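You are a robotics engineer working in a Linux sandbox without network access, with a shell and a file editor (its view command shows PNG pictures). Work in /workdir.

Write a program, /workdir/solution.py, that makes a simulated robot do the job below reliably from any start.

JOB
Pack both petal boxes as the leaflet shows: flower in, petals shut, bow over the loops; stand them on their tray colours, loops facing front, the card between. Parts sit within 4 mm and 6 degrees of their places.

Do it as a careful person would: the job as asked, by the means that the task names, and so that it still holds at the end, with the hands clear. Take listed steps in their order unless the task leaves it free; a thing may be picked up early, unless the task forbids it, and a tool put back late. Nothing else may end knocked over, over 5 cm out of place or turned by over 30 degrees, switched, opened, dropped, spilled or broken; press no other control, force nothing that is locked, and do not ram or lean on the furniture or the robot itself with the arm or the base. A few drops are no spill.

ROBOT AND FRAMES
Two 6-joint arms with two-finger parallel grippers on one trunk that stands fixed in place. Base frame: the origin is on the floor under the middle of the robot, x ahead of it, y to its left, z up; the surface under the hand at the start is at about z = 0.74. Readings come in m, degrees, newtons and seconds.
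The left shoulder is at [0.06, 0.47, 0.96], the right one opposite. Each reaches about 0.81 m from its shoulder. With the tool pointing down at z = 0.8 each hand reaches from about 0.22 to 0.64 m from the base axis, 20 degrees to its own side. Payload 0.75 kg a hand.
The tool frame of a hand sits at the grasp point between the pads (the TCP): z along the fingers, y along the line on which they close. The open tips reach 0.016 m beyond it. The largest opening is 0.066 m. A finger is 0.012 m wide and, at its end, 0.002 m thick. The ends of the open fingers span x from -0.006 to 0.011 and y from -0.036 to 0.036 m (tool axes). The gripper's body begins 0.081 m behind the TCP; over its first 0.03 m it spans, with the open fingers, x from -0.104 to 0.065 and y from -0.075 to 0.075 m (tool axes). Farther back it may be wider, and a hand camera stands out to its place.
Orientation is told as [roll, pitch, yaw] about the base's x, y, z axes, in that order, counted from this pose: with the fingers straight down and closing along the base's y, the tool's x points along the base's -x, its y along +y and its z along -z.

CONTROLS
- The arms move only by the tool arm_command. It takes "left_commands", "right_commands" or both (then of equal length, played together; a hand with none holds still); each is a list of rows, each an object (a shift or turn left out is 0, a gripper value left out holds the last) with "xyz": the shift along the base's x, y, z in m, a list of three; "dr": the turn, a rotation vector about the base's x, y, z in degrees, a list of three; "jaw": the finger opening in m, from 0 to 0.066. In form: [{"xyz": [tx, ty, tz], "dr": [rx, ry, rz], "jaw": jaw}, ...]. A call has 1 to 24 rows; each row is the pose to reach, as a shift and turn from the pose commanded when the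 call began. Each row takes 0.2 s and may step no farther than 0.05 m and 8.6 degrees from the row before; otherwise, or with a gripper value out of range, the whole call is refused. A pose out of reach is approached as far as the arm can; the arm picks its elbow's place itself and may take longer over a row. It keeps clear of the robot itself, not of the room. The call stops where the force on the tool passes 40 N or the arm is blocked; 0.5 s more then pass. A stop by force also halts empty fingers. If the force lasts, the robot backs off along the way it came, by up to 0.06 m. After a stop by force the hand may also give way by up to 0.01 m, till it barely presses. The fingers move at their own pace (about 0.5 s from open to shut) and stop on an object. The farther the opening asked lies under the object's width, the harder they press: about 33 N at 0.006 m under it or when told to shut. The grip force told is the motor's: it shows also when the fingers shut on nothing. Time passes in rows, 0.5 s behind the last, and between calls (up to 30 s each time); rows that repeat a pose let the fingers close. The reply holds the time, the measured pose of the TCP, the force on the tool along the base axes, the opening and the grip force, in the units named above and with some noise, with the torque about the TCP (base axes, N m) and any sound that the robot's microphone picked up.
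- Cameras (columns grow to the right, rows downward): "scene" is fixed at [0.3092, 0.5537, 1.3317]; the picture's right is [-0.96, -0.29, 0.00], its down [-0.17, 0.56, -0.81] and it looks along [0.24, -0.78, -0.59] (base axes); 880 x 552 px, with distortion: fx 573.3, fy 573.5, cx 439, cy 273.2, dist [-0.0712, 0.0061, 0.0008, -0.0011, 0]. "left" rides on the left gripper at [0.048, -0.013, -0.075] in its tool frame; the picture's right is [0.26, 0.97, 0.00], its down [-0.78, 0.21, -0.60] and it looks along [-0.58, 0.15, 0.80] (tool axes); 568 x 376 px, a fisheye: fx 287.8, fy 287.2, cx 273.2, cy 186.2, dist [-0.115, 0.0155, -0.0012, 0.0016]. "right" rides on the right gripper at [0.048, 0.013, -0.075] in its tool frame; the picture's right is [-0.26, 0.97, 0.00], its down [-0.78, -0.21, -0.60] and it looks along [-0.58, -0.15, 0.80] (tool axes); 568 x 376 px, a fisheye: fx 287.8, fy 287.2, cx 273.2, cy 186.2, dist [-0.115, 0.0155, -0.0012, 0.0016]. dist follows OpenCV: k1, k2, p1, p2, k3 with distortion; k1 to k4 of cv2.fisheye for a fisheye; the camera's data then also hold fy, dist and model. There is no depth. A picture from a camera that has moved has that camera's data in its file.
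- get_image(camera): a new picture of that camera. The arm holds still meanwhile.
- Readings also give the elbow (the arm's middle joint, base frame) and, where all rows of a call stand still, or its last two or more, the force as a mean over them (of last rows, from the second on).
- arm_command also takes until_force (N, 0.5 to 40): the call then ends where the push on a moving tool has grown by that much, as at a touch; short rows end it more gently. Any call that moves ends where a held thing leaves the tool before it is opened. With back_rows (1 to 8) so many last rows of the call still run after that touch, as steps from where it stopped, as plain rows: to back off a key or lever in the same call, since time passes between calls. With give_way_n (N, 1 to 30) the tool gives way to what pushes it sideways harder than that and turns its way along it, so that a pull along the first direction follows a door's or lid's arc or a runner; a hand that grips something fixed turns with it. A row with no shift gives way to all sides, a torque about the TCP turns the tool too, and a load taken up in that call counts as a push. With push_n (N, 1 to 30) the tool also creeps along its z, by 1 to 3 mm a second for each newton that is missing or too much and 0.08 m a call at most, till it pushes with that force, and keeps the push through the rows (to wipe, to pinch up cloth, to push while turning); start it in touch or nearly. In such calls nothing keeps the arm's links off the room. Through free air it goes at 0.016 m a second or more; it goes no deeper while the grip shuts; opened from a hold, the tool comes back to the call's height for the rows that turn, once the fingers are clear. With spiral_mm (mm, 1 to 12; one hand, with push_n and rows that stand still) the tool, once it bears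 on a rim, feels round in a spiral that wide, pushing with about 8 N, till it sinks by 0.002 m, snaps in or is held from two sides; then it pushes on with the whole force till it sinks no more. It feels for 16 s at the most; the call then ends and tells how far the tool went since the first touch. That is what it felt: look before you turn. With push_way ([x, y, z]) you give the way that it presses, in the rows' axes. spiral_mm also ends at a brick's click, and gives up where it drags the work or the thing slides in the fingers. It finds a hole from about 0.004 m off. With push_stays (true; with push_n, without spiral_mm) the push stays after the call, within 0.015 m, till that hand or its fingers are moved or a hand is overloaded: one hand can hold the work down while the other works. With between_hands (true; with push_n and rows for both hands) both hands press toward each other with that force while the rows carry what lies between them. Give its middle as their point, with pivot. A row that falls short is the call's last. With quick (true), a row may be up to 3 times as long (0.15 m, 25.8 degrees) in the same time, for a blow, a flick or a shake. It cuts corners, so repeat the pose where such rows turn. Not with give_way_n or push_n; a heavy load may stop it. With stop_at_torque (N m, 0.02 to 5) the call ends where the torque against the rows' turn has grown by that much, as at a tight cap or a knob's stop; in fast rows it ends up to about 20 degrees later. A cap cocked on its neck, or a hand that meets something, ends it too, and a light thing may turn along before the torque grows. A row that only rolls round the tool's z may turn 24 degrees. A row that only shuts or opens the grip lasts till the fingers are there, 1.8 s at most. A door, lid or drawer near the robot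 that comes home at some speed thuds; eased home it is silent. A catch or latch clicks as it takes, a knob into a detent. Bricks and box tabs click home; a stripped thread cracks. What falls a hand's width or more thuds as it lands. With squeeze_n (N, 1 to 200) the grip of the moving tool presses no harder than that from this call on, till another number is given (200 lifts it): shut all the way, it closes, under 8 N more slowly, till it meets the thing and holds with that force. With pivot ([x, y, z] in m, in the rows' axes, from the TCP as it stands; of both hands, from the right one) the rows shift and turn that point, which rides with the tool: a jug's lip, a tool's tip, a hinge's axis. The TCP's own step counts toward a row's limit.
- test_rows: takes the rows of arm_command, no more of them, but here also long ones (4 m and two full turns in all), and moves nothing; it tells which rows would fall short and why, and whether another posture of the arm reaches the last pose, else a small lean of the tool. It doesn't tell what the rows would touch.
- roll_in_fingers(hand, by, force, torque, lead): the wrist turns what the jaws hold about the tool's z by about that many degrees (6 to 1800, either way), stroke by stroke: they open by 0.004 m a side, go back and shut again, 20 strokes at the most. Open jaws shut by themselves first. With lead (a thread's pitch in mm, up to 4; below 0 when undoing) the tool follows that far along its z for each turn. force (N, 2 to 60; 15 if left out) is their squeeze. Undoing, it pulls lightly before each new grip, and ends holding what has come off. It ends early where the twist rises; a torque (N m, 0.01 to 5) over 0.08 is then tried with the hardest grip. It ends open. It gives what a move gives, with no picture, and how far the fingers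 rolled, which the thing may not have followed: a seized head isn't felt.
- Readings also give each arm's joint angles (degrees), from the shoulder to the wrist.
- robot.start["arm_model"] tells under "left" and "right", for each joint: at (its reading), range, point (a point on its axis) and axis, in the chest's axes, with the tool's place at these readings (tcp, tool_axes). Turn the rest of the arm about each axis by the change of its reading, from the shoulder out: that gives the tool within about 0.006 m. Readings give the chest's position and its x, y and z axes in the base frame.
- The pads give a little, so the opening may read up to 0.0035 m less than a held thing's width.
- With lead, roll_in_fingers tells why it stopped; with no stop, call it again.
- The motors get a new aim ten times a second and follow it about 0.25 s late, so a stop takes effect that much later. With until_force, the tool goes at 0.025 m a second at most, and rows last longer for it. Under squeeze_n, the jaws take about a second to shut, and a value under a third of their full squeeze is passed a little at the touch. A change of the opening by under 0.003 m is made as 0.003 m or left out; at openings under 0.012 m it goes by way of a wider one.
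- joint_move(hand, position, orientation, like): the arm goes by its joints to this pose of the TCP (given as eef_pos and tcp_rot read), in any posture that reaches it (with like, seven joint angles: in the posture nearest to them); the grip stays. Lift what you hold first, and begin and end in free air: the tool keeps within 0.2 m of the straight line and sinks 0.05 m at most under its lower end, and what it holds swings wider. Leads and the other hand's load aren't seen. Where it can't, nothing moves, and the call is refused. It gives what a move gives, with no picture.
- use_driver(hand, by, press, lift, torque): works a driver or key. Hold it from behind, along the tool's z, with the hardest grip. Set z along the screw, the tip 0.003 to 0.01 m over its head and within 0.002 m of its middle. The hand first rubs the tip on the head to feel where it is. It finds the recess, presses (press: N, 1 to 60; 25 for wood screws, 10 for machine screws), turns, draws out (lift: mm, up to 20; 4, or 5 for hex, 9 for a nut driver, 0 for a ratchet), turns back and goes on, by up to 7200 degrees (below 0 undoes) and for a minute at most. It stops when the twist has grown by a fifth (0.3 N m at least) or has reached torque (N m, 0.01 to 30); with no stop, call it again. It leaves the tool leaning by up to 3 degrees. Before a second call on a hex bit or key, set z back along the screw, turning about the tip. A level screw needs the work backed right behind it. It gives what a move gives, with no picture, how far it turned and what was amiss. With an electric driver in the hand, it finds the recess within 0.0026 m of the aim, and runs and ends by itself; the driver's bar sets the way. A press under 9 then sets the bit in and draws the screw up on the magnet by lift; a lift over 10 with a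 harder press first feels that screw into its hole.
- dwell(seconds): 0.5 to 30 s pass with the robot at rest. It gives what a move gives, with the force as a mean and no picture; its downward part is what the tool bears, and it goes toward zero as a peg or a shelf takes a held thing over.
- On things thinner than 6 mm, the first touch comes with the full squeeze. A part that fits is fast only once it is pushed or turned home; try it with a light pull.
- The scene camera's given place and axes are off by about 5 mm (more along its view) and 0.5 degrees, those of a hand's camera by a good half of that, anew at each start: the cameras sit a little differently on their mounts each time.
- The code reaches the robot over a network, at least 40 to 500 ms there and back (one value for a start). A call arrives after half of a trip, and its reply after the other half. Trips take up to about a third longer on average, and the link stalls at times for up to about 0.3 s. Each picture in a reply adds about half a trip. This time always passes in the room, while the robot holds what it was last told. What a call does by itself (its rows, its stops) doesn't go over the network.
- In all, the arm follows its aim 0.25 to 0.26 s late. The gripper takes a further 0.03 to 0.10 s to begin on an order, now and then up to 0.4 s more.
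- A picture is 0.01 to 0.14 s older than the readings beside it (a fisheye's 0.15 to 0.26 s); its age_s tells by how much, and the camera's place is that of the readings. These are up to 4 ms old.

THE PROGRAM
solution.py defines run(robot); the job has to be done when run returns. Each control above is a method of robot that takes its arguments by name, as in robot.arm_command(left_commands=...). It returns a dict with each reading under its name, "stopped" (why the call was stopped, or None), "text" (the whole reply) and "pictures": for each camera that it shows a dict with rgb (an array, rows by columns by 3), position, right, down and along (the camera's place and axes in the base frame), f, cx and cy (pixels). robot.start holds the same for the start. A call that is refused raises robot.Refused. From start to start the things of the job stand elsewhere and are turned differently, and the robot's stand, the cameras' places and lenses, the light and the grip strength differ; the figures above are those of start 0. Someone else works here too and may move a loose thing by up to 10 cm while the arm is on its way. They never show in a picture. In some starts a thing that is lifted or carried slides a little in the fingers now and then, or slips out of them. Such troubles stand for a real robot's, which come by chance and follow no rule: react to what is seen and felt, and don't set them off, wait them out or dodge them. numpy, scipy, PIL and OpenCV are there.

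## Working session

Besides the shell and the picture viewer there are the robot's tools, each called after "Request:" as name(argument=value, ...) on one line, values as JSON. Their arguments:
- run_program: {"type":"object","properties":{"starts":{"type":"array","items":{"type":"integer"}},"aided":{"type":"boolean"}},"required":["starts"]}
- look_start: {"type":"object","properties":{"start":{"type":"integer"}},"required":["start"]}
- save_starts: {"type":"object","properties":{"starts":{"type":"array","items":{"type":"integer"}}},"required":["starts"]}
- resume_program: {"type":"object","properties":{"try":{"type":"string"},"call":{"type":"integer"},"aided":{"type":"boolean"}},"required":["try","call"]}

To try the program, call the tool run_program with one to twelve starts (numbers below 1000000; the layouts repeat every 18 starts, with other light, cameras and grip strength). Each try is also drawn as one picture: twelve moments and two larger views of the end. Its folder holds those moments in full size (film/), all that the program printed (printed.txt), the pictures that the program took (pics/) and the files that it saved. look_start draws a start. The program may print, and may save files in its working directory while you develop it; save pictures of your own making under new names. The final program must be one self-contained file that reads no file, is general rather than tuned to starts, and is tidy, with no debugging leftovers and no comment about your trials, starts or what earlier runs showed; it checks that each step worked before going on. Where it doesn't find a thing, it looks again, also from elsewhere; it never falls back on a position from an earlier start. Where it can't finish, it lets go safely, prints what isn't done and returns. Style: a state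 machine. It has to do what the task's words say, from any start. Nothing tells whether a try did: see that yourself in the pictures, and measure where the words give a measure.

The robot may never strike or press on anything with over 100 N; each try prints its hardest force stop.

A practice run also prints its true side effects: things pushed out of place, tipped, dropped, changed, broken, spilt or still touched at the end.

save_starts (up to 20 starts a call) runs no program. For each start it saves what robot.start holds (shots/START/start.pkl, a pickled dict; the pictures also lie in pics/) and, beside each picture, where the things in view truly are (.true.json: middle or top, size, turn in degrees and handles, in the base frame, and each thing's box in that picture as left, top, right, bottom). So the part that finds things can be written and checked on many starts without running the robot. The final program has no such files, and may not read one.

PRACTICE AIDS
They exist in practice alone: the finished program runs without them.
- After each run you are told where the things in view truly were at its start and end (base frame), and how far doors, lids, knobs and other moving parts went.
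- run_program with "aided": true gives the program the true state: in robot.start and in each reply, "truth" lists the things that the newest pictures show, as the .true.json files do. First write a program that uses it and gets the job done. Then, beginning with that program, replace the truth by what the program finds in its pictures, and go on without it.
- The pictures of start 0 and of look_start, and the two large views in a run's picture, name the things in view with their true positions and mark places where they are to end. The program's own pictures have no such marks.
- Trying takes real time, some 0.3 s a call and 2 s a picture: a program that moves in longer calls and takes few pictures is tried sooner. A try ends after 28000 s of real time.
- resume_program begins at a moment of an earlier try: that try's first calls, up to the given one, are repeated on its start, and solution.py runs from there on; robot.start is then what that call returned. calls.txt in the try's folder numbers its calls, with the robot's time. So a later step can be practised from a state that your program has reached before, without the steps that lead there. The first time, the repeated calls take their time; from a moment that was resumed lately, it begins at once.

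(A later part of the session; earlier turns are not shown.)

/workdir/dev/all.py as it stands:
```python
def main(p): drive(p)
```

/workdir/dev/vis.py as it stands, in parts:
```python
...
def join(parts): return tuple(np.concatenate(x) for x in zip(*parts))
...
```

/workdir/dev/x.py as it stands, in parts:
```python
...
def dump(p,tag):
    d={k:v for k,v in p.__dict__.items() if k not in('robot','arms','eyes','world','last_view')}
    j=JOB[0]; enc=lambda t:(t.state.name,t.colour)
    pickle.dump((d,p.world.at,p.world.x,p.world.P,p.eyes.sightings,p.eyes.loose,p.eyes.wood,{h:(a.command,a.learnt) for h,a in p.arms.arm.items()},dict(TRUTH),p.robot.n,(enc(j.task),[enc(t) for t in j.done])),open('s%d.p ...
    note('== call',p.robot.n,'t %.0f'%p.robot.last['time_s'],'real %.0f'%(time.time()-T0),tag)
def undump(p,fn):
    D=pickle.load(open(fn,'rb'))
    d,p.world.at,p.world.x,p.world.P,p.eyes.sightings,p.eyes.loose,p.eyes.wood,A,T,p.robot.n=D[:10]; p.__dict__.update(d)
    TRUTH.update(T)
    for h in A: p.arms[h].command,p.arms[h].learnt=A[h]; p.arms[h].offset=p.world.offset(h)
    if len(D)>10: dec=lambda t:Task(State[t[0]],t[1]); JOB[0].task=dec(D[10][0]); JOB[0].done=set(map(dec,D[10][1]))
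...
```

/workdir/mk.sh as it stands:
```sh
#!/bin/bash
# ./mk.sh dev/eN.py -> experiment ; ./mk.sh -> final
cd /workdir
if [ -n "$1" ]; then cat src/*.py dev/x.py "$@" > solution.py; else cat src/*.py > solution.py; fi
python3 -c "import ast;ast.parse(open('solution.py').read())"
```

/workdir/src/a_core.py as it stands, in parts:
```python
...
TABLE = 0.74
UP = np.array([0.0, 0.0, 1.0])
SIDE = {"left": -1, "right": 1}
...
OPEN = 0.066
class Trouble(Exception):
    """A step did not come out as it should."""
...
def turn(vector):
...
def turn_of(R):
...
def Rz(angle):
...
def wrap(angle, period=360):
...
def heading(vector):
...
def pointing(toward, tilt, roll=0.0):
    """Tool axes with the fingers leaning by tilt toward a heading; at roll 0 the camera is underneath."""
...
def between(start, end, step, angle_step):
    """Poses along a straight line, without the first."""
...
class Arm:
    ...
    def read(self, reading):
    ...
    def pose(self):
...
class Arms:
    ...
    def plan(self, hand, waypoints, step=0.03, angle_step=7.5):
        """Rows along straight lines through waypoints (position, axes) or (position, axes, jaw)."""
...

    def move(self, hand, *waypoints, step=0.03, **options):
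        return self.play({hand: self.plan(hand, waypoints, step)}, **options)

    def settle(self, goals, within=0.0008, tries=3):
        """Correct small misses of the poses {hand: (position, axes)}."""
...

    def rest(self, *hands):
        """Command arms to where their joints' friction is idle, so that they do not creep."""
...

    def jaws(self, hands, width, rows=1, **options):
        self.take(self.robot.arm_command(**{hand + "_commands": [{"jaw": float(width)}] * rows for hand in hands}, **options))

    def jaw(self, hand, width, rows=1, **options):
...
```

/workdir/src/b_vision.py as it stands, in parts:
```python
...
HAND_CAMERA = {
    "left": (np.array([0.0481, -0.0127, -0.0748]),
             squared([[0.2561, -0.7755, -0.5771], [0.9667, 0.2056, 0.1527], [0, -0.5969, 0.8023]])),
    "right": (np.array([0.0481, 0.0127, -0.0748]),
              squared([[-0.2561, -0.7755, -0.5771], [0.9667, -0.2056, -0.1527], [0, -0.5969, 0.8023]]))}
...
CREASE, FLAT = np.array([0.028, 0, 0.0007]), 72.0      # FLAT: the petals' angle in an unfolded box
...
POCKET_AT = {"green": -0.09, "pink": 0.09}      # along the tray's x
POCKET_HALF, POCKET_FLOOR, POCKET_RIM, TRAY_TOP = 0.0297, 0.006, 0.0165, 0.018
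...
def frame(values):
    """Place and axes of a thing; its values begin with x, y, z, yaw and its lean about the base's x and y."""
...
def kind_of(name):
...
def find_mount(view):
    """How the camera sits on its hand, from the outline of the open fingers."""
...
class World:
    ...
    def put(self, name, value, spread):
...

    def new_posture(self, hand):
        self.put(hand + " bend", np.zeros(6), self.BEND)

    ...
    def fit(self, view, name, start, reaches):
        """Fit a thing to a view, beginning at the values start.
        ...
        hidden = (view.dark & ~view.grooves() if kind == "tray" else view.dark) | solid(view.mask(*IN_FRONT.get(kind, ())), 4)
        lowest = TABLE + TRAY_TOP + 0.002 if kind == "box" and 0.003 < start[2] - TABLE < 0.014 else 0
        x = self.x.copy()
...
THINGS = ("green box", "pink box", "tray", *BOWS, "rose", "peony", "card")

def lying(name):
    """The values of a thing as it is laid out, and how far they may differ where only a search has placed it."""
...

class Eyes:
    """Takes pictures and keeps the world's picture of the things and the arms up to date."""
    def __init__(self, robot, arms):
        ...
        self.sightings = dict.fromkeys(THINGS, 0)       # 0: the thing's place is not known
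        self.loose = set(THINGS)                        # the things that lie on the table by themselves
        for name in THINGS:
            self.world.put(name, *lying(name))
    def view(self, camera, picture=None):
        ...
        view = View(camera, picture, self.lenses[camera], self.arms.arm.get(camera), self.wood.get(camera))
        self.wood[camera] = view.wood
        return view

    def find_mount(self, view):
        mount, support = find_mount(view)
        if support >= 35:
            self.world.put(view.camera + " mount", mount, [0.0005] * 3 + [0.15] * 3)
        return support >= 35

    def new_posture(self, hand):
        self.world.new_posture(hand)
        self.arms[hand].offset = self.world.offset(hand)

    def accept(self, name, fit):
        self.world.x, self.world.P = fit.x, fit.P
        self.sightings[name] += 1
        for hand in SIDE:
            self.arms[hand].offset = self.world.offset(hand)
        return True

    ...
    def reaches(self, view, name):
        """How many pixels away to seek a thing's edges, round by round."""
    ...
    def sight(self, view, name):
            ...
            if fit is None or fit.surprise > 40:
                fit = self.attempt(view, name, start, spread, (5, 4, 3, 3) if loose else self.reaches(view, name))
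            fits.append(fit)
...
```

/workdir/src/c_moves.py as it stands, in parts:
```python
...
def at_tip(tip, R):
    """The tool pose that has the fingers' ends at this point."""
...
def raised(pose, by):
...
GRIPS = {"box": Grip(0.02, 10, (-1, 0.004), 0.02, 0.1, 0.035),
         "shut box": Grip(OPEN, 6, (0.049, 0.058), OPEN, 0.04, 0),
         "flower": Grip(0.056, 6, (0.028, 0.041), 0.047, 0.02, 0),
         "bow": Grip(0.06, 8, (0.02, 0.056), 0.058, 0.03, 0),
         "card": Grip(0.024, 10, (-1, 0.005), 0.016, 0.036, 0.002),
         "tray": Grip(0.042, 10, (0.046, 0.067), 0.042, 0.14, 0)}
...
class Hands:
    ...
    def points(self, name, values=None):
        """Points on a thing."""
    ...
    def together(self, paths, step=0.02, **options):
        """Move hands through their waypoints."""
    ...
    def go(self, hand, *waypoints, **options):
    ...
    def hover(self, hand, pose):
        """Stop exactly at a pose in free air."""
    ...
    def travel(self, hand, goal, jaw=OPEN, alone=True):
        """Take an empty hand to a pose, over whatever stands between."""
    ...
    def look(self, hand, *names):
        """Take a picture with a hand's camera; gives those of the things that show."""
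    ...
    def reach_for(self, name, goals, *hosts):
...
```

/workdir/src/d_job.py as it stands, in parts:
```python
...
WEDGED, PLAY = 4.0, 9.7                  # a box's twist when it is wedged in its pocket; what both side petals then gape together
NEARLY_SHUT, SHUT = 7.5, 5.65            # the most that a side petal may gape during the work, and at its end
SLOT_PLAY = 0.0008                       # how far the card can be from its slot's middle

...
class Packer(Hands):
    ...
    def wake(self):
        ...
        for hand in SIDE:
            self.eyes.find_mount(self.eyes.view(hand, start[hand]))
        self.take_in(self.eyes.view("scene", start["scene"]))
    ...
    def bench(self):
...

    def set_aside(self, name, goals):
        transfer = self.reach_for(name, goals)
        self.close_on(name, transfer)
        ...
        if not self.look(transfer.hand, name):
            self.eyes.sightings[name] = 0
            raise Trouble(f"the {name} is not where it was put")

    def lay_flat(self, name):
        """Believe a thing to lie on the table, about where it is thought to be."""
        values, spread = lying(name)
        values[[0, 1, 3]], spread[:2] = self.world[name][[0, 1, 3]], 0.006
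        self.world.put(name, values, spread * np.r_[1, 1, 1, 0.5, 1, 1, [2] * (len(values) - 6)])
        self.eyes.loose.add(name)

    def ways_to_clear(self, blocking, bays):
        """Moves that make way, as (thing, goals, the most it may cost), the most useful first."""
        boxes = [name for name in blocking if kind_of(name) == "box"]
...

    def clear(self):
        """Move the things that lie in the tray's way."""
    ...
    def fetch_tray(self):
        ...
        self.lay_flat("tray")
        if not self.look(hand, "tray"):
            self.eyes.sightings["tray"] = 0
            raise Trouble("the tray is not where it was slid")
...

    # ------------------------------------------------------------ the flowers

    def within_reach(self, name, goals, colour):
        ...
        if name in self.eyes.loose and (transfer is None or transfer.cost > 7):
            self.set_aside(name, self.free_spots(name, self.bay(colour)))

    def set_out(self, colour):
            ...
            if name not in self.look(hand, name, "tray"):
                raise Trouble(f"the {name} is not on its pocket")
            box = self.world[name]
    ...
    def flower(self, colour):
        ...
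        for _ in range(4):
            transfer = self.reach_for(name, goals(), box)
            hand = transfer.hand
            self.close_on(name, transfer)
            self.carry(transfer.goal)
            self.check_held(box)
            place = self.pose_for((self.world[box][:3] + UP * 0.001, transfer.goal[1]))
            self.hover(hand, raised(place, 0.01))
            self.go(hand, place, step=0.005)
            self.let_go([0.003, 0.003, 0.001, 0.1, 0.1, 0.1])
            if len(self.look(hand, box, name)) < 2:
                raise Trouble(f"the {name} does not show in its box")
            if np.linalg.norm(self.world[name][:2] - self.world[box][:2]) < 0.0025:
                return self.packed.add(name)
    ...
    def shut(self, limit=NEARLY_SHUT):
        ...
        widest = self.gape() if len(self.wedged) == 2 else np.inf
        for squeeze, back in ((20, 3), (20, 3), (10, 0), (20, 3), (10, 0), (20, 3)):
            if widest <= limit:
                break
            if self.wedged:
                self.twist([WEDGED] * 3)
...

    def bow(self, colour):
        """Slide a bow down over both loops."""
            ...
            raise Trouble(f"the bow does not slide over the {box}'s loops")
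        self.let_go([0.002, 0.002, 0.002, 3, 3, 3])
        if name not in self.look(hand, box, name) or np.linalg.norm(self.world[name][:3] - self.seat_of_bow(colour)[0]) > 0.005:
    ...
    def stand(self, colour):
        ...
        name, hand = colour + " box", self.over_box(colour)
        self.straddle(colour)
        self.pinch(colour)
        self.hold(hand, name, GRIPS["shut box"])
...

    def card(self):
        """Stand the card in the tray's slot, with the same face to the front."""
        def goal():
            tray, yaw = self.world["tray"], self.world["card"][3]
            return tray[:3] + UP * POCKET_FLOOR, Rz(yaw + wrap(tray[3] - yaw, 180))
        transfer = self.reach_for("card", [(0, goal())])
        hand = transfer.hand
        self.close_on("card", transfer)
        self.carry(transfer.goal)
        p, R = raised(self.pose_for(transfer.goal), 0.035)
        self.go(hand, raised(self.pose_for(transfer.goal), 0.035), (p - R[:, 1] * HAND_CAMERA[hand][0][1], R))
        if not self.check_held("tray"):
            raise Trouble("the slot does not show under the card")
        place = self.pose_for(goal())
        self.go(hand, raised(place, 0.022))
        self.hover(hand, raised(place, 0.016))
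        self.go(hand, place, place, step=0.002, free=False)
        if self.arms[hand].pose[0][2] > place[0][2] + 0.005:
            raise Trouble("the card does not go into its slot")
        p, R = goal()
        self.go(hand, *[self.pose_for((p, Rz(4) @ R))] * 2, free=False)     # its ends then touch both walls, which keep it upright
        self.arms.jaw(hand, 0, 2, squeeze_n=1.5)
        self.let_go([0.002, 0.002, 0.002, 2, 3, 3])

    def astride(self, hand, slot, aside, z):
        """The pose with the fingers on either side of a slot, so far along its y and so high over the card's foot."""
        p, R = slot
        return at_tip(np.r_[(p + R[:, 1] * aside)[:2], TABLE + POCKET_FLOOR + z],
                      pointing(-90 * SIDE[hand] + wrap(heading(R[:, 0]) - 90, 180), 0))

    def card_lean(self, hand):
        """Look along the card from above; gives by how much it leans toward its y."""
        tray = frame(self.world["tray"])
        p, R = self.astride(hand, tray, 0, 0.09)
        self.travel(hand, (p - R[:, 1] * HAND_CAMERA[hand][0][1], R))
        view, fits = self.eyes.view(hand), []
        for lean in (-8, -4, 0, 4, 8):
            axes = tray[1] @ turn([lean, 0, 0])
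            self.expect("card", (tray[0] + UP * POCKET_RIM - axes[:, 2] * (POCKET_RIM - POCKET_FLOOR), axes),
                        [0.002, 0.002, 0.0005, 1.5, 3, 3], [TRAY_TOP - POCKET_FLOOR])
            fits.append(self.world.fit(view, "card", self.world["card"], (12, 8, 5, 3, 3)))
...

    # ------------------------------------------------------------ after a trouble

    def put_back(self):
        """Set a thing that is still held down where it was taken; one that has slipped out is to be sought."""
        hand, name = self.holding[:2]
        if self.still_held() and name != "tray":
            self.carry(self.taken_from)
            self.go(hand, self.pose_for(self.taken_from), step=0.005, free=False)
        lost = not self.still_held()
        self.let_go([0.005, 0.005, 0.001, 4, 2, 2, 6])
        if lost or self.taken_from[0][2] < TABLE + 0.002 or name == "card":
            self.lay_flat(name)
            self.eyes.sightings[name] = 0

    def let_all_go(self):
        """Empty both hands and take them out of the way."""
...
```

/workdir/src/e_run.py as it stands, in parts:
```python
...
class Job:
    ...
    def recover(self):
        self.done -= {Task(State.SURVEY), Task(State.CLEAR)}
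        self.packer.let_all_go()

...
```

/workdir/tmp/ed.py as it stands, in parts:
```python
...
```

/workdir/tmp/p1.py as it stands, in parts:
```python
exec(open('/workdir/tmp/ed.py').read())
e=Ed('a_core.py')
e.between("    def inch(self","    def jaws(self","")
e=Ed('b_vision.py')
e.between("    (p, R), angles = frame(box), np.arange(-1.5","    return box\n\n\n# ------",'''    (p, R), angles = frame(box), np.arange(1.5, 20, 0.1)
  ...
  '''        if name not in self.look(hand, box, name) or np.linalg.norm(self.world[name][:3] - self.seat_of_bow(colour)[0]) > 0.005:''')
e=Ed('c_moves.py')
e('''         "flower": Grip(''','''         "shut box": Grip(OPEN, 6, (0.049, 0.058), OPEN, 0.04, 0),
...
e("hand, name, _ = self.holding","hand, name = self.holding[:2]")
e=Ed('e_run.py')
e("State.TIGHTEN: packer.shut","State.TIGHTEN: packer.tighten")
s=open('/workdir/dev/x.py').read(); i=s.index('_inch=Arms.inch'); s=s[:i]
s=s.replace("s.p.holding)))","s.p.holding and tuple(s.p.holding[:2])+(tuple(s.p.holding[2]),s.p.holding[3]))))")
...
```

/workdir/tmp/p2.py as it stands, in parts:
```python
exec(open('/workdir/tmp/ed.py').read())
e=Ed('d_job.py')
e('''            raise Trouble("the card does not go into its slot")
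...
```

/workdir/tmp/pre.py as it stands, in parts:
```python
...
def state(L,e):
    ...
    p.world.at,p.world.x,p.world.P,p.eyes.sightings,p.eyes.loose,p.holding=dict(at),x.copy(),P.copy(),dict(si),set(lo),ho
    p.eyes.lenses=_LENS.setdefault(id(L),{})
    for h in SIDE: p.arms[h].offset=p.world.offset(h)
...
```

Request:
resume_program(try="043_start111", call=388, aided=true)

```text
start 111: the program ran to its end; ended at 889 s after 161 calls; force stops 0; side effects: none; picture: runs/048_start111/film.png
truly, at the start (base frame, m): wooden favour tray middle [0.494, -0.023, 0.749], turned -95.0 degrees; green favour box middle [0.306, 0.024, 0.74], turned -69.0 degrees; yellow wax rose middle [0.447, 0.285, 0.755], turned -87.0 degrees; ribbon bow middle [0.355, 0.15, 0.746], turned -103.0 degrees; pink favour box middle [0.377, -0.151, 0.74], turned -25.0 degrees; purple wax peony middle [0.427, -0.308, 0.75], turned -86.0 degrees; ribbon bow middle [0.291, -0.333, 0.746], turned 29.0 degrees; greeting card middle [0.512, -0.321, 0.773], turned -96.0 degrees; green box front loop petal middle [0.285, 0.077, 0.757], turned to 72.1 degrees (shut 0.0, open 70.0); green box left petal middle [0.353, 0.042, 0.752], turned to 72.2 degrees (shut 0.0, open 70.0); pink box right petal middle [0.355, -0.197, 0.752], turned to 72.2 degrees (shut 0.0, open 70.0); pink box back loop petal middle [0.428, -0.175, 0.757], turned to 72.1 degrees (shut 0.0, open 70.0); green box right petal middle [0.259, 0.006, 0.752], turned to 72.2 degrees (shut 0.0, open 70.0); green box back loop petal middle [0.326, -0.029, 0.757], turned to 72.1 degrees (shut 0.0, open 70.0); pink box front loop petal middle [0.325, -0.127, 0.757], turned to 72.1 degrees (shut 0.0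, open 70.0); pink box left petal middle [0.398, -0.106, 0.752], turned to 72.2 degrees (shut 0.0, open 70.0)
truly, at the end (base frame, m): wooden favour tray middle [0.332, 0.003, 0.749], turned -89.0 degrees; green favour box middle [0.329, 0.093, 0.746], turned -175.0 degrees; yellow wax rose middle [0.33, 0.092, 0.762], turned -168.0 degrees; ribbon bow middle [0.331, 0.094, 0.81], turned -175.0 degrees; pink favour box middle [0.334, -0.087, 0.746], turned 177.0 degrees; purple wax peony middle [0.331, -0.086, 0.757], turned -1.0 degrees; ribbon bow middle [0.335, -0.087, 0.81], turned 177.0 degrees; greeting card middle [0.333, 0.003, 0.771], turned -88.0 degrees; green box front loop petal middle [0.351, 0.095, 0.779], turned to -0.0 degrees (shut 0.0, open 70.0); pink box front loop petal middle [0.355, -0.088, 0.779], turned to -0.0 degrees (shut 0.0, open 70.0); green box back loop petal middle [0.308, 0.091, 0.779], turned to -0.0 degrees (shut 0.0, open 70.0); pink box back loop petal middle [0.312, -0.086, 0.779], turned to -0.0 degrees (shut 0.0, open 70.0); green box right petal middle [0.327, 0.119, 0.772], turned to 3.2 degrees (shut 0.0, open 70.0); green box left petal middle [0.332, 0.066, 0.772], turned to 6.6 degrees (shut 0.0, open 70.0); pink box left petal middle [0.332, -0.113, 0.772], turned to 4.1 degrees (shut 0.0, open 70.0); pink box right petal middle [0.335, -0.06, 0.772], turned to 5.8 degrees (shut 0.0, open 70.0)
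truly, parts that move: green box front loop petal turns from 0 (shut) to 70 (open) degrees: 72.1 at the start, -0 to 72.1 on the way, -0 at the end; green box left petal turns from 0 (shut) to 70 (open) degrees: 72.2 at the start, -0 to 72.2 on the way, 6.6 at the end; pink box right petal turns from 0 (shut) to 70 (open) degrees: 72.2 at the start, -0 to 72.2 on the way, 5.8 at the end; pink box back loop petal turns from 0 (shut) to 70 (open) degrees: 72.1 at the start, -0 to 72.1 on the way, -0 at the end; green box right petal turns from 0 (shut) to 70 (open) degrees: 72.2 at the start, -0 to 72.2 on the way, 3.2 at the end; green box back loop petal turns from 0 (shut) to 70 (open) degrees: 72.1 at the start, -0 to 72.1 on the way, -0 at the end; pink box front loop petal turns from 0 (shut) to 70 (open) degrees: 72.1 at the start, -0 to 72.1 on the way, -0 at the end; pink box left petal turns from 0 (shut) to 70 (open) degrees: 72.2 at the start, -0 to 72.2 on the way, 4.1 at the end
```

```bash
cd /workdir; d=$(ls -d runs/* | tail -1); echo $d; grep -E '^(  G|##|lean|upright|!!|Trace|tray|  call|  File|[A-Za-z]*Error|Trouble)' $d/notes.txt | sed 's/yaw.*card/card/; s/-0\.0,* //g' | cut -c1-200
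```

```text
runs/048_start111
  G c403 t678 g [6.  6.1] true [5.8, 5.7] card 0 fl [ 0. -1.]
  G c404 t678 p [5.  4.7] true [4.7, 5.1] card 0 fl [-2.  1.]
  G c411 t687 g [4.8 5.3] true [4.8, 5.0] card 0 fl [0. 0.]
  G c412 t687 p [4.4 5.6] true [4.1, 5.7] card 0 fl [-1.  1.]
## tight t691 g 4.8 5.0 y-176 | p 4.1 5.7 y176 | T 331 1 -90 | card [0.512, -0.321, 0.773] y-96.0 t0
## card t729 g 5.6 5.9 y-175 | p 4.1 6.5 y177 | T 331 1 -89 | card [0.332, 0.001, 0.771] y-88.0 t2
lean 0.21986828660370109
## looked t738 g 5.6 5.9 y-175 | p 5.0 6.5 y177 | T 331 1 -89 | card [0.332, 0.001, 0.771] y-88.0 t2
  G c447 t756 g [5.8 6.2] true [5.6, 5.9] card 2 fl [0. 0.]
  G c448 t756 p [5.1 6.3] true [5.0, 6.5] card 2 fl [-2.  1.]
## gauged t759 g 5.6 5.9 y-175 | p 5.0 6.5 y177 | T 331 1 -89 | card [0.332, 0.001, 0.771] y-88.0 t2
  G c460 t771 g [6.  6.3] true [5.6, 5.9] card 2 fl [0. 0.]
  G c461 t771 p [5.  6.4] true [5.0, 6.5] card 2 fl [-2.  1.]
  G c468 t781 g [5.1 5.1] true [5.0, 4.8] card 2 fl [ 0. -1.]
  G c469 t781 p [5.5 5.1] true [5.5, 5.5] card 2 fl [-2.  0.]
## cycle 20 3 t781 g 5.0 4.8 y-175 | p 5.5 5.5 y177 | T 332 2 -89 | card [0.332, 0.001, 0.771] y-88.0 t2
  G c477 t791 g [5.6 4.6] true [5.4, 4.4] card 2 fl [ 0. -1.]
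  G c478 t791 p [5.1 4.5] true [4.8, 5.0] card 2 fl [-2.  0.]
## cycle 20 3 t791 g 5.4 4.4 y-175 | p 4.8 5.0 y177 | T 332 2 -89 | card [0.332, 0.001, 0.771] y-88.0 t2
  G c486 t802 g [5.3 5. ] true [5.2, 4.6] card 2 fl [ 0. -1.]
  G c487 t802 p [5.1 4.4] true [4.8, 4.9] card 2 fl [-2.  0.]
## cycle 20 3 t802 g 5.2 4.6 y-175 | p 4.8 4.9 y177 | T 332 2 -89 | card [0.332, 0.002, 0.771] y-88.0 t2
  G c495 t812 g [5.3 4.9] true [5.3, 4.5] card 2 fl [0. 0.]
  G c496 t812 p [5.  4.6] true [4.7, 5.1] card 2 fl [-2.  0.]
## cycle 10 0 t812 g 5.3 4.5 y-175 | p 4.7 5.1 y177 | T 332 2 -89 | card [0.333, 0.002, 0.771] y-88.0 t2
upright False
## upright t824 g 5.3 4.5 y-175 | p 4.7 5.1 y177 | T 332 2 -89 | card [0.333, 0.002, 0.771] y-88.0 t2
  G c511 t842 g [5.6 4.8] true [5.3, 4.5] card 2 fl [0. 0.]
  G c512 t842 p [4.7 4.7] true [4.7, 5.1] card 2 fl [-2.  0.]
  G c519 t852 g [6.4 4.7] true [6.2, 4.2] card 2 fl [0. 0.]
  G c520 t852 p [5.6 6. ] true [5.4, 6.3] card 2 fl [-2.  1.]
## cycle 6 0 t852 g 6.2 4.2 y-175 | p 5.4 6.3 y178 | T 332 2 -89 | card [0.333, 0.002, 0.771] y-88.0 t2
  G c528 t864 g [5.4 4.9] true [5.4, 4.6] card 2 fl [ 0. -1.]
  G c529 t864 p [4.5 5.1] true [4.2, 5.5] card 2 fl [-2.  2.]
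## cycle 6 0 t864 g 5.4 4.6 y-175 | p 4.2 5.5 y177 | T 332 2 -89 | card [0.333, 0.002, 0.771] y-88.0 t2
  G c537 t874 g [5.2 5.1] true [5.1, 4.7] card 3 fl [ 0. -1.]
  G c538 t874 p [4.8 4.9] true [4.4, 5.4] card 3 fl [-2.  1.]
## cycle 10 0 t874 g 5.1 4.7 y-175 | p 4.4 5.4 y177 | T 332 3 -89 | card [0.333, 0.002, 0.771] y-88.0 t3
  G c546 t884 g [6.9 3.6] true [6.6, 3.2] card 3 fl [ 1. -1.]
  G c547 t884 p [4.4 5.6] true [4.1, 5.8] card 3 fl [-3.  1.]
## cycle 20 3 t884 g 6.6 3.2 y-175 | p 4.1 5.8 y177 | T 332 3 -89 | card [0.333, 0.003, 0.771] y-88.0 t3
tray [0.332, 0.003] -89 | g [0, -1] z6 card [0, 1] z31 y1 t3
```

```bash
cd /workdir
cat > tmp/p3.py <<'E'
exec(open('/workdir/tmp/ed.py').read())
e=Ed('a_core.py')
e.between("    def rest(self","    def jaws(self","")
e.between("    def move(self","    def settle(self","")
e=Ed('b_vision.py')
e('''if kind == "box" and 0.003 < start[2] - TABLE < 0.014 else 0''','''if kind == "box" and start[6:].mean() < 40 else 0''')
e.between("def lying(name)","class Eyes",'''def lying(name, fallen=False):
    """The values of a thing as it is laid out, and how far they may differ where only a search has placed it.

    A thing that has fallen may lie on or against another.
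    """
    kind = kind_of(name)
    more = {"box": [FLAT] * 4, "card": [0.012]}.get(kind, [])
    height, lean, petals = (0.012, 0.2 if kind == "flower" else 8, 6) if fallen else (0.0003, 0.2, 1.5)
    return (np.r_[0, 0, TABLE + 0.008 * (kind == "card"), 0, 0, 0, more],
            np.r_[0.03, 0.03, height, 0.1 if kind == "flower" else 10, lean, lean, [petals if kind == "box" else 0.0003] * len(more)])


''')
e('''        self.loose = set(THINGS)                        # the things that lie on the table by themselves
''','''        self.loose = set(THINGS)                        # the things that have not been put in their places
        self.fallen = set()
        self.uncalibrated = set(SIDE)
''')
e.between("        self.wood[camera] = view.wood\n","    def new_posture(self, hand):\n        self.world",'''        self.wood[camera] = view.wood
        if camera in self.uncalibrated and view.width > OPEN - 0.002:
            self.calibrate(view)
        return view

    def calibrate(self, view):
        mount, support = find_mount(view)
        if support >= 35:
            self.world.put(view.camera + " mount", mount, [0.0005] * 3 + [0.15] * 3)
            self.uncalibrated.discard(view.camera)

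    def lose(self, name):
        """Have a thing sought anew."""
        self.sightings[name] = 0
        if name not in self.loose:
            self.loose.add(name)
            self.fallen.add(name)

''')
e('''        values, spread = lying(name)
        values[3] = world[name][3]''','''        values, spread = lying(name, name in self.fallen)
        values[3] = world[name][3]''')
e('''(5, 4, 3, 3) if loose else self.reaches(view, name))''','''(5, 4, 3, 3) if loose and name not in self.fallen else self.reaches(view, name))''')
e=Ed('c_moves.py')
e('''                self.eyes.sightings[name] = 0
''','''                self.eyes.lose(name)
''')
e=Ed('d_job.py')
e("NEARLY_SHUT, SHUT = 7.5, 5.65            # the most that a side petal may gape during the work, and at its end\nSLOT_PLAY = 0.0008                       # how far the card can be from its slot's middle",
  "NEARLY_SHUT, SHUT = 7.0, 5.5             # the most that a side petal may gape during the work, and at its end")
e("            self.eyes.find_mount(self.eyes.view(hand, start[hand]))","            self.eyes.view(hand, start[hand])")
e('''    def set_aside(self, name, goals):
        transfer = self.reach_for(name, goals)''','''    def set_aside(self, name, goals, *hosts):
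        transfer = self.reach_for(name, goals, *hosts)''')
e('''            self.eyes.sightings[name] = 0
            raise Trouble(f"the {name} is not where it was put")''','''            self.eyes.fallen.add(name)
            self.eyes.lose(name)
            raise Trouble(f"the {name} is not where it was put")''')
e('''        self.eyes.loose.add(name)

''','''        self.eyes.loose.add(name)
        self.eyes.fallen.discard(name)

''')
e.between("    def clear(self)","    # ------------------------------------------------------------ the flowers",'''    def bays(self):
        return {name: self.bay(colour) for colour, flower in FLOWER_OF.items()
                for name in (colour + " box", flower, self.bow_of(colour)) if name in self.eyes.loose}

    def blocking(self):
        """The things that lie on the table in the tray's way."""
        return [name for name in THINGS if name in self.bays() and self.eyes.sightings[name]
                and (self.world[name][2] < TABLE + 0.01 or not self.tray_fetched) and self.room_left(self.points(name)).min() < 0.012]

    def on_bench(self):
        p, R = frame(self.world["tray"])
        return np.linalg.norm(p - BENCH) < 0.02 and abs(turn_of(R @ self.bench()[1].T)[2]) < 8

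    def clear(self):
        """Move the things that lie in the tray's way."""
        if all(colour + " box" in self.eyes.loose for colour in POCKET_AT):
            self.tray_fetched = self.on_bench()
        for _ in range(14):
            for name, goals, limit in self.ways_to_clear(self.blocking(), self.bays()):
                transfer = self.plan(name, goals)
                if transfer and transfer.cost < limit:
                    self.set_aside(name, goals)
                    break
            else:
                break
        if self.blocking():
            raise Trouble("cannot clear away: " + ", ".join(self.blocking()))
        if self.missing():
            raise Trouble("not found: " + ", ".join(self.missing()))

    def fetch_tray(self):
        """Open the fingers into the corners of a pocket and slide the tray to the bench."""
        if self.tray_fetched:
            return
        self.take_in(self.eyes.view("scene"))
        transfer = self.reach_for("tray", [(0, self.bench())])
        if self.blocking():
            raise Trouble("in the tray's way: " + ", ".join(self.blocking()))
        hand, start = transfer.hand, frame(self.world["tray"])
        self.close_on("tray", transfer)
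        self.go(hand, *[self.pose_for(where) for where in self.lane(start, transfer.goal)], free=False)
        self.let_go([0.005, 0.005, 0.0003, 3, 0.2, 0.2])
        self.lay_flat("tray")
        if not self.look(hand, "tray"):
            self.eyes.lose("tray")
            raise Trouble("the tray is not where it was slid")
        if not self.on_bench():
            raise Trouble("the tray did not come along")
        self.tray_fetched = True

''')
e("            self.set_aside(name, self.free_spots(name, self.bay(colour)))","            self.set_aside(name, self.free_spots(name, self.bay(colour)), colour + \" box\")")
e('''            self.look(hand, "tray")
            place = self.pose_for(nearest''','''            before = self.pocket(colour)
            self.look(hand, "tray")
            if np.linalg.norm(self.pocket(colour) - before) > 0.02:
                raise Trouble("the tray has been moved")
            place = self.pose_for(nearest''')
e('''                raise Trouble(f"the {name} is not on its pocket")''','''                self.eyes.lose(name)
                raise Trouble(f"the {name} is not on its pocket")''')
e('''        for squeeze, back in ((20, 3), (20, 3), (10, 0), (20, 3), (10, 0), (20, 3)):
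            if widest <= limit:
                break
''','''        for squeeze, back in ((20, 3), (10, 0)) * 3:
            if widest <= limit:
                break
''')
e.between("        transfer = self.reach_for(name, goals(), box)\n        hand = transfer.hand\n        self.close_on(name, transfer)\n        self.carry(transfer.goal)\n        p, R","        self.let_go([0.002, 0.002, 0.002, 3, 3, 3])",'''        transfer = self.reach_for(name, goals(), box)
        hand = transfer.hand
        self.close_on(name, transfer)
        self.carry(transfer.goal)
        p, R = self.arms[hand].pose
        for back in (0.03, 0.045, 0.015):
            self.go(hand, (p - back * R[:, 0] * [1, 1, 0], R))
            if self.check_held(box) and self.slide_in(nearest(goals(), transfer.goal), 0.033, 0.002, 0.004):
                break
        else:
            raise Trouble(f"the bow does not slide over the {box}'s loops")
''')
e('''    def bow(self, colour):''','''    def slide_in(self, goal, height, deeper, step):
        """Lower the held thing straight into a frame from a height; gives whether it went in, else it is raised again."""
        hand, place = self.holding.hand, self.pose_for(goal)
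        self.go(hand, raised(place, height + 0.007))
        self.hover(hand, raised(place, height))
        self.go(hand, *[raised(place, -deeper)] * 2, step=step, free=False)
        if self.arms[hand].pose[0][2] < place[0][2] + 0.005:
            return True
        self.go(hand, raised(place, height + 0.007), step=0.01, free=False)
        return False

    def bow(self, colour):''')
e('''        self.straddle(colour)
        self.pinch(colour)''','''        if self.faces_front(colour):
            return
        self.straddle(colour)
        self.pinch(colour)''')
e.between("    def card(self)","    # ------------------------------------------------------------ after a trouble",'''    def card(self):
        """Stand the card in the tray's slot, turned until its ends touch both walls, which then keep it upright."""
        def goal(turned=0):
            tray, yaw = self.world["tray"], self.world["card"][3]
            return tray[:3] + UP * POCKET_FLOOR, Rz(yaw + wrap(tray[3] - yaw, 180) + turned)
        transfer = self.reach_for("card", [(0, goal())])
        hand = transfer.hand
        self.close_on("card", transfer)
        self.carry(transfer.goal)
        p, R = raised(self.pose_for(transfer.goal), 0.035)
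        for back in (0, 0.012, -0.012, 0.006):
            self.go(hand, (p, R), (p - R[:, 1] * HAND_CAMERA[hand][0][1] - back * R[:, 0] * [1, 1, 0], R))
            if self.check_held("tray") and self.slide_in(goal(), 0.016, 0, 0.002):
                break
        else:
            raise Trouble("the card does not go into its slot")
        self.go(hand, *[self.pose_for(goal(4))] * 2, free=False)
        self.arms.jaw(hand, 0, 2, squeeze_n=1.5)
        self.let_go([0.002, 0.002, 0.002, 2, 3, 3])

    def card_lean(self):
        """Look along the card from above; gives by how much it leans."""
        hand, (middle, axes) = self.hand_of("pink"), frame(self.world["tray"])
        p, R = at_tip(middle + UP * 0.096, pointing(-90 * SIDE[hand] + wrap(heading(axes[:, 0]) - 90, 180), 0))
        self.travel(hand, (p - R[:, 1] * HAND_CAMERA[hand][0][1], R))
        view, fits = self.eyes.view(hand), []
        for lean in (-8, -4, 0, 4, 8):
            leant = axes @ turn([lean, 0, 0])
            self.expect("card", (middle + UP * POCKET_RIM - leant[:, 2] * (POCKET_RIM - POCKET_FLOOR), leant),
                        [0.002, 0.002, 0.0005, 1.5, 3, 3], [TRAY_TOP - POCKET_FLOOR])
            fits.append(self.world.fit(view, "card", self.world["card"], (12, 8, 5, 3, 3)))
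        best = max(fits, key=lambda fit: fit.fitting * fit.in_sight)
        if best.fitting < 0.55 or best.in_sight < 0.5:
            raise Trouble("the card does not stand in its slot")
        self.eyes.accept("card", best)
        return abs(np.degrees(np.arcsin(frame(self.world["card"])[1][:, 2] @ axes[:, 1])))

    def upright(self):
        """Set the card anew while it leans; gives whether it had to be touched."""
        for touches in range(3):
            if self.card_lean() < 4.8:
                return touches > 0
            self.card()
        raise Trouble("the card does not stay upright")

''')
e.between("    def put_back(self)","    def let_all_go",'''    def put_back(self):
        """Set a thing that is still held down where it was taken; one that has slipped out is to be sought."""
        hand, name, grip, _ = self.holding
        if self.still_held() and name != "tray":
            self.carry(self.taken_from)
            self.go(hand, self.pose_for(self.taken_from), step=0.005, free=False)
        self.let_go([0.005, 0.005, 0.001, 4, 2, 2, 6])
        if grip is GRIPS["shut box"]:
            self.expect(name, (self.taken_from[0], Rz(self.world[name][3])), [0.003, 0.003, 0.001, 6, 1, 1, 6], [0, 15, 0, 15])
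        else:
            self.eyes.lose(name)

''')
e=Ed('e_run.py')
e('''        self.done -= {Task(State.SURVEY), Task(State.CLEAR)}
''','''        """Things may have moved, and a bow only goes over loops that are still together."""
        if self.left_to_do()[0].state is State.BOW:
            self.done.discard(Task(State.SHUT))
        self.done -= {Task(State.SURVEY), Task(State.CLEAR), Task(State.FETCH_TRAY)}
''')
s=open('/workdir/dev/x.py').read()
s=s.replace("p.robot.n,(enc(j.task),[enc(t) for t in j.done]))","p.robot.n,(enc(j.task),[enc(t) for t in j.done]),p.eyes.fallen)")
s=s.replace("    TRUTH.update(T)\n","    TRUTH.update(T); p.eyes.uncalibrated=set(); p.eyes.fallen=D[11] if len(D)>11 else set()\n")
s=s.replace("p.__dict__.update(d)","p.__dict__.update(d); p.holding=None")
s=s.replace("if k not in('robot','arms','eyes','world','last_view')","if k not in('robot','arms','eyes','world','last_view','holding')")
open('/workdir/dev/x.py','w').write(s)
E
python3 tmp/p3.py; grep -n "sightings\[.*= 0\|\.move(\|\.rest(" src/*.py; sed -i 's/p.eyes.lenses=_LENS/p.eyes.uncalibrated=set(); p.eyes.lenses=_LENS/' tmp/pre.py; python3 -m pyflakes --version 2>&1 | head -1; ./mk.sh dev/all.py; python3 -c "
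import solution"
```

```text
src/b_vision.py:621:        self.sightings[name] = 0
python3.13: No module named pyflakes
```

```bash
cd /workdir; cat > tmp/p4.py <<'E'
exec(open('/workdir/tmp/ed.py').read())
e=Ed('d_job.py')
e.between("        self.check_held()\n        self.hover(hand, self.pose_for((floor","        self.holding = None\n",'''        for _ in range(3):
            self.check_held()
            if self.slide_in((floor, Rz(turned)), 0.016, 0.001, 0.003):
                break
        else:
            raise Trouble(f"the {name} does not go into its pocket")
''')
E
python3 tmp/p4.py; ./mk.sh dev/all.py; python3 -c "import solution"
```

```text
(no output)
```

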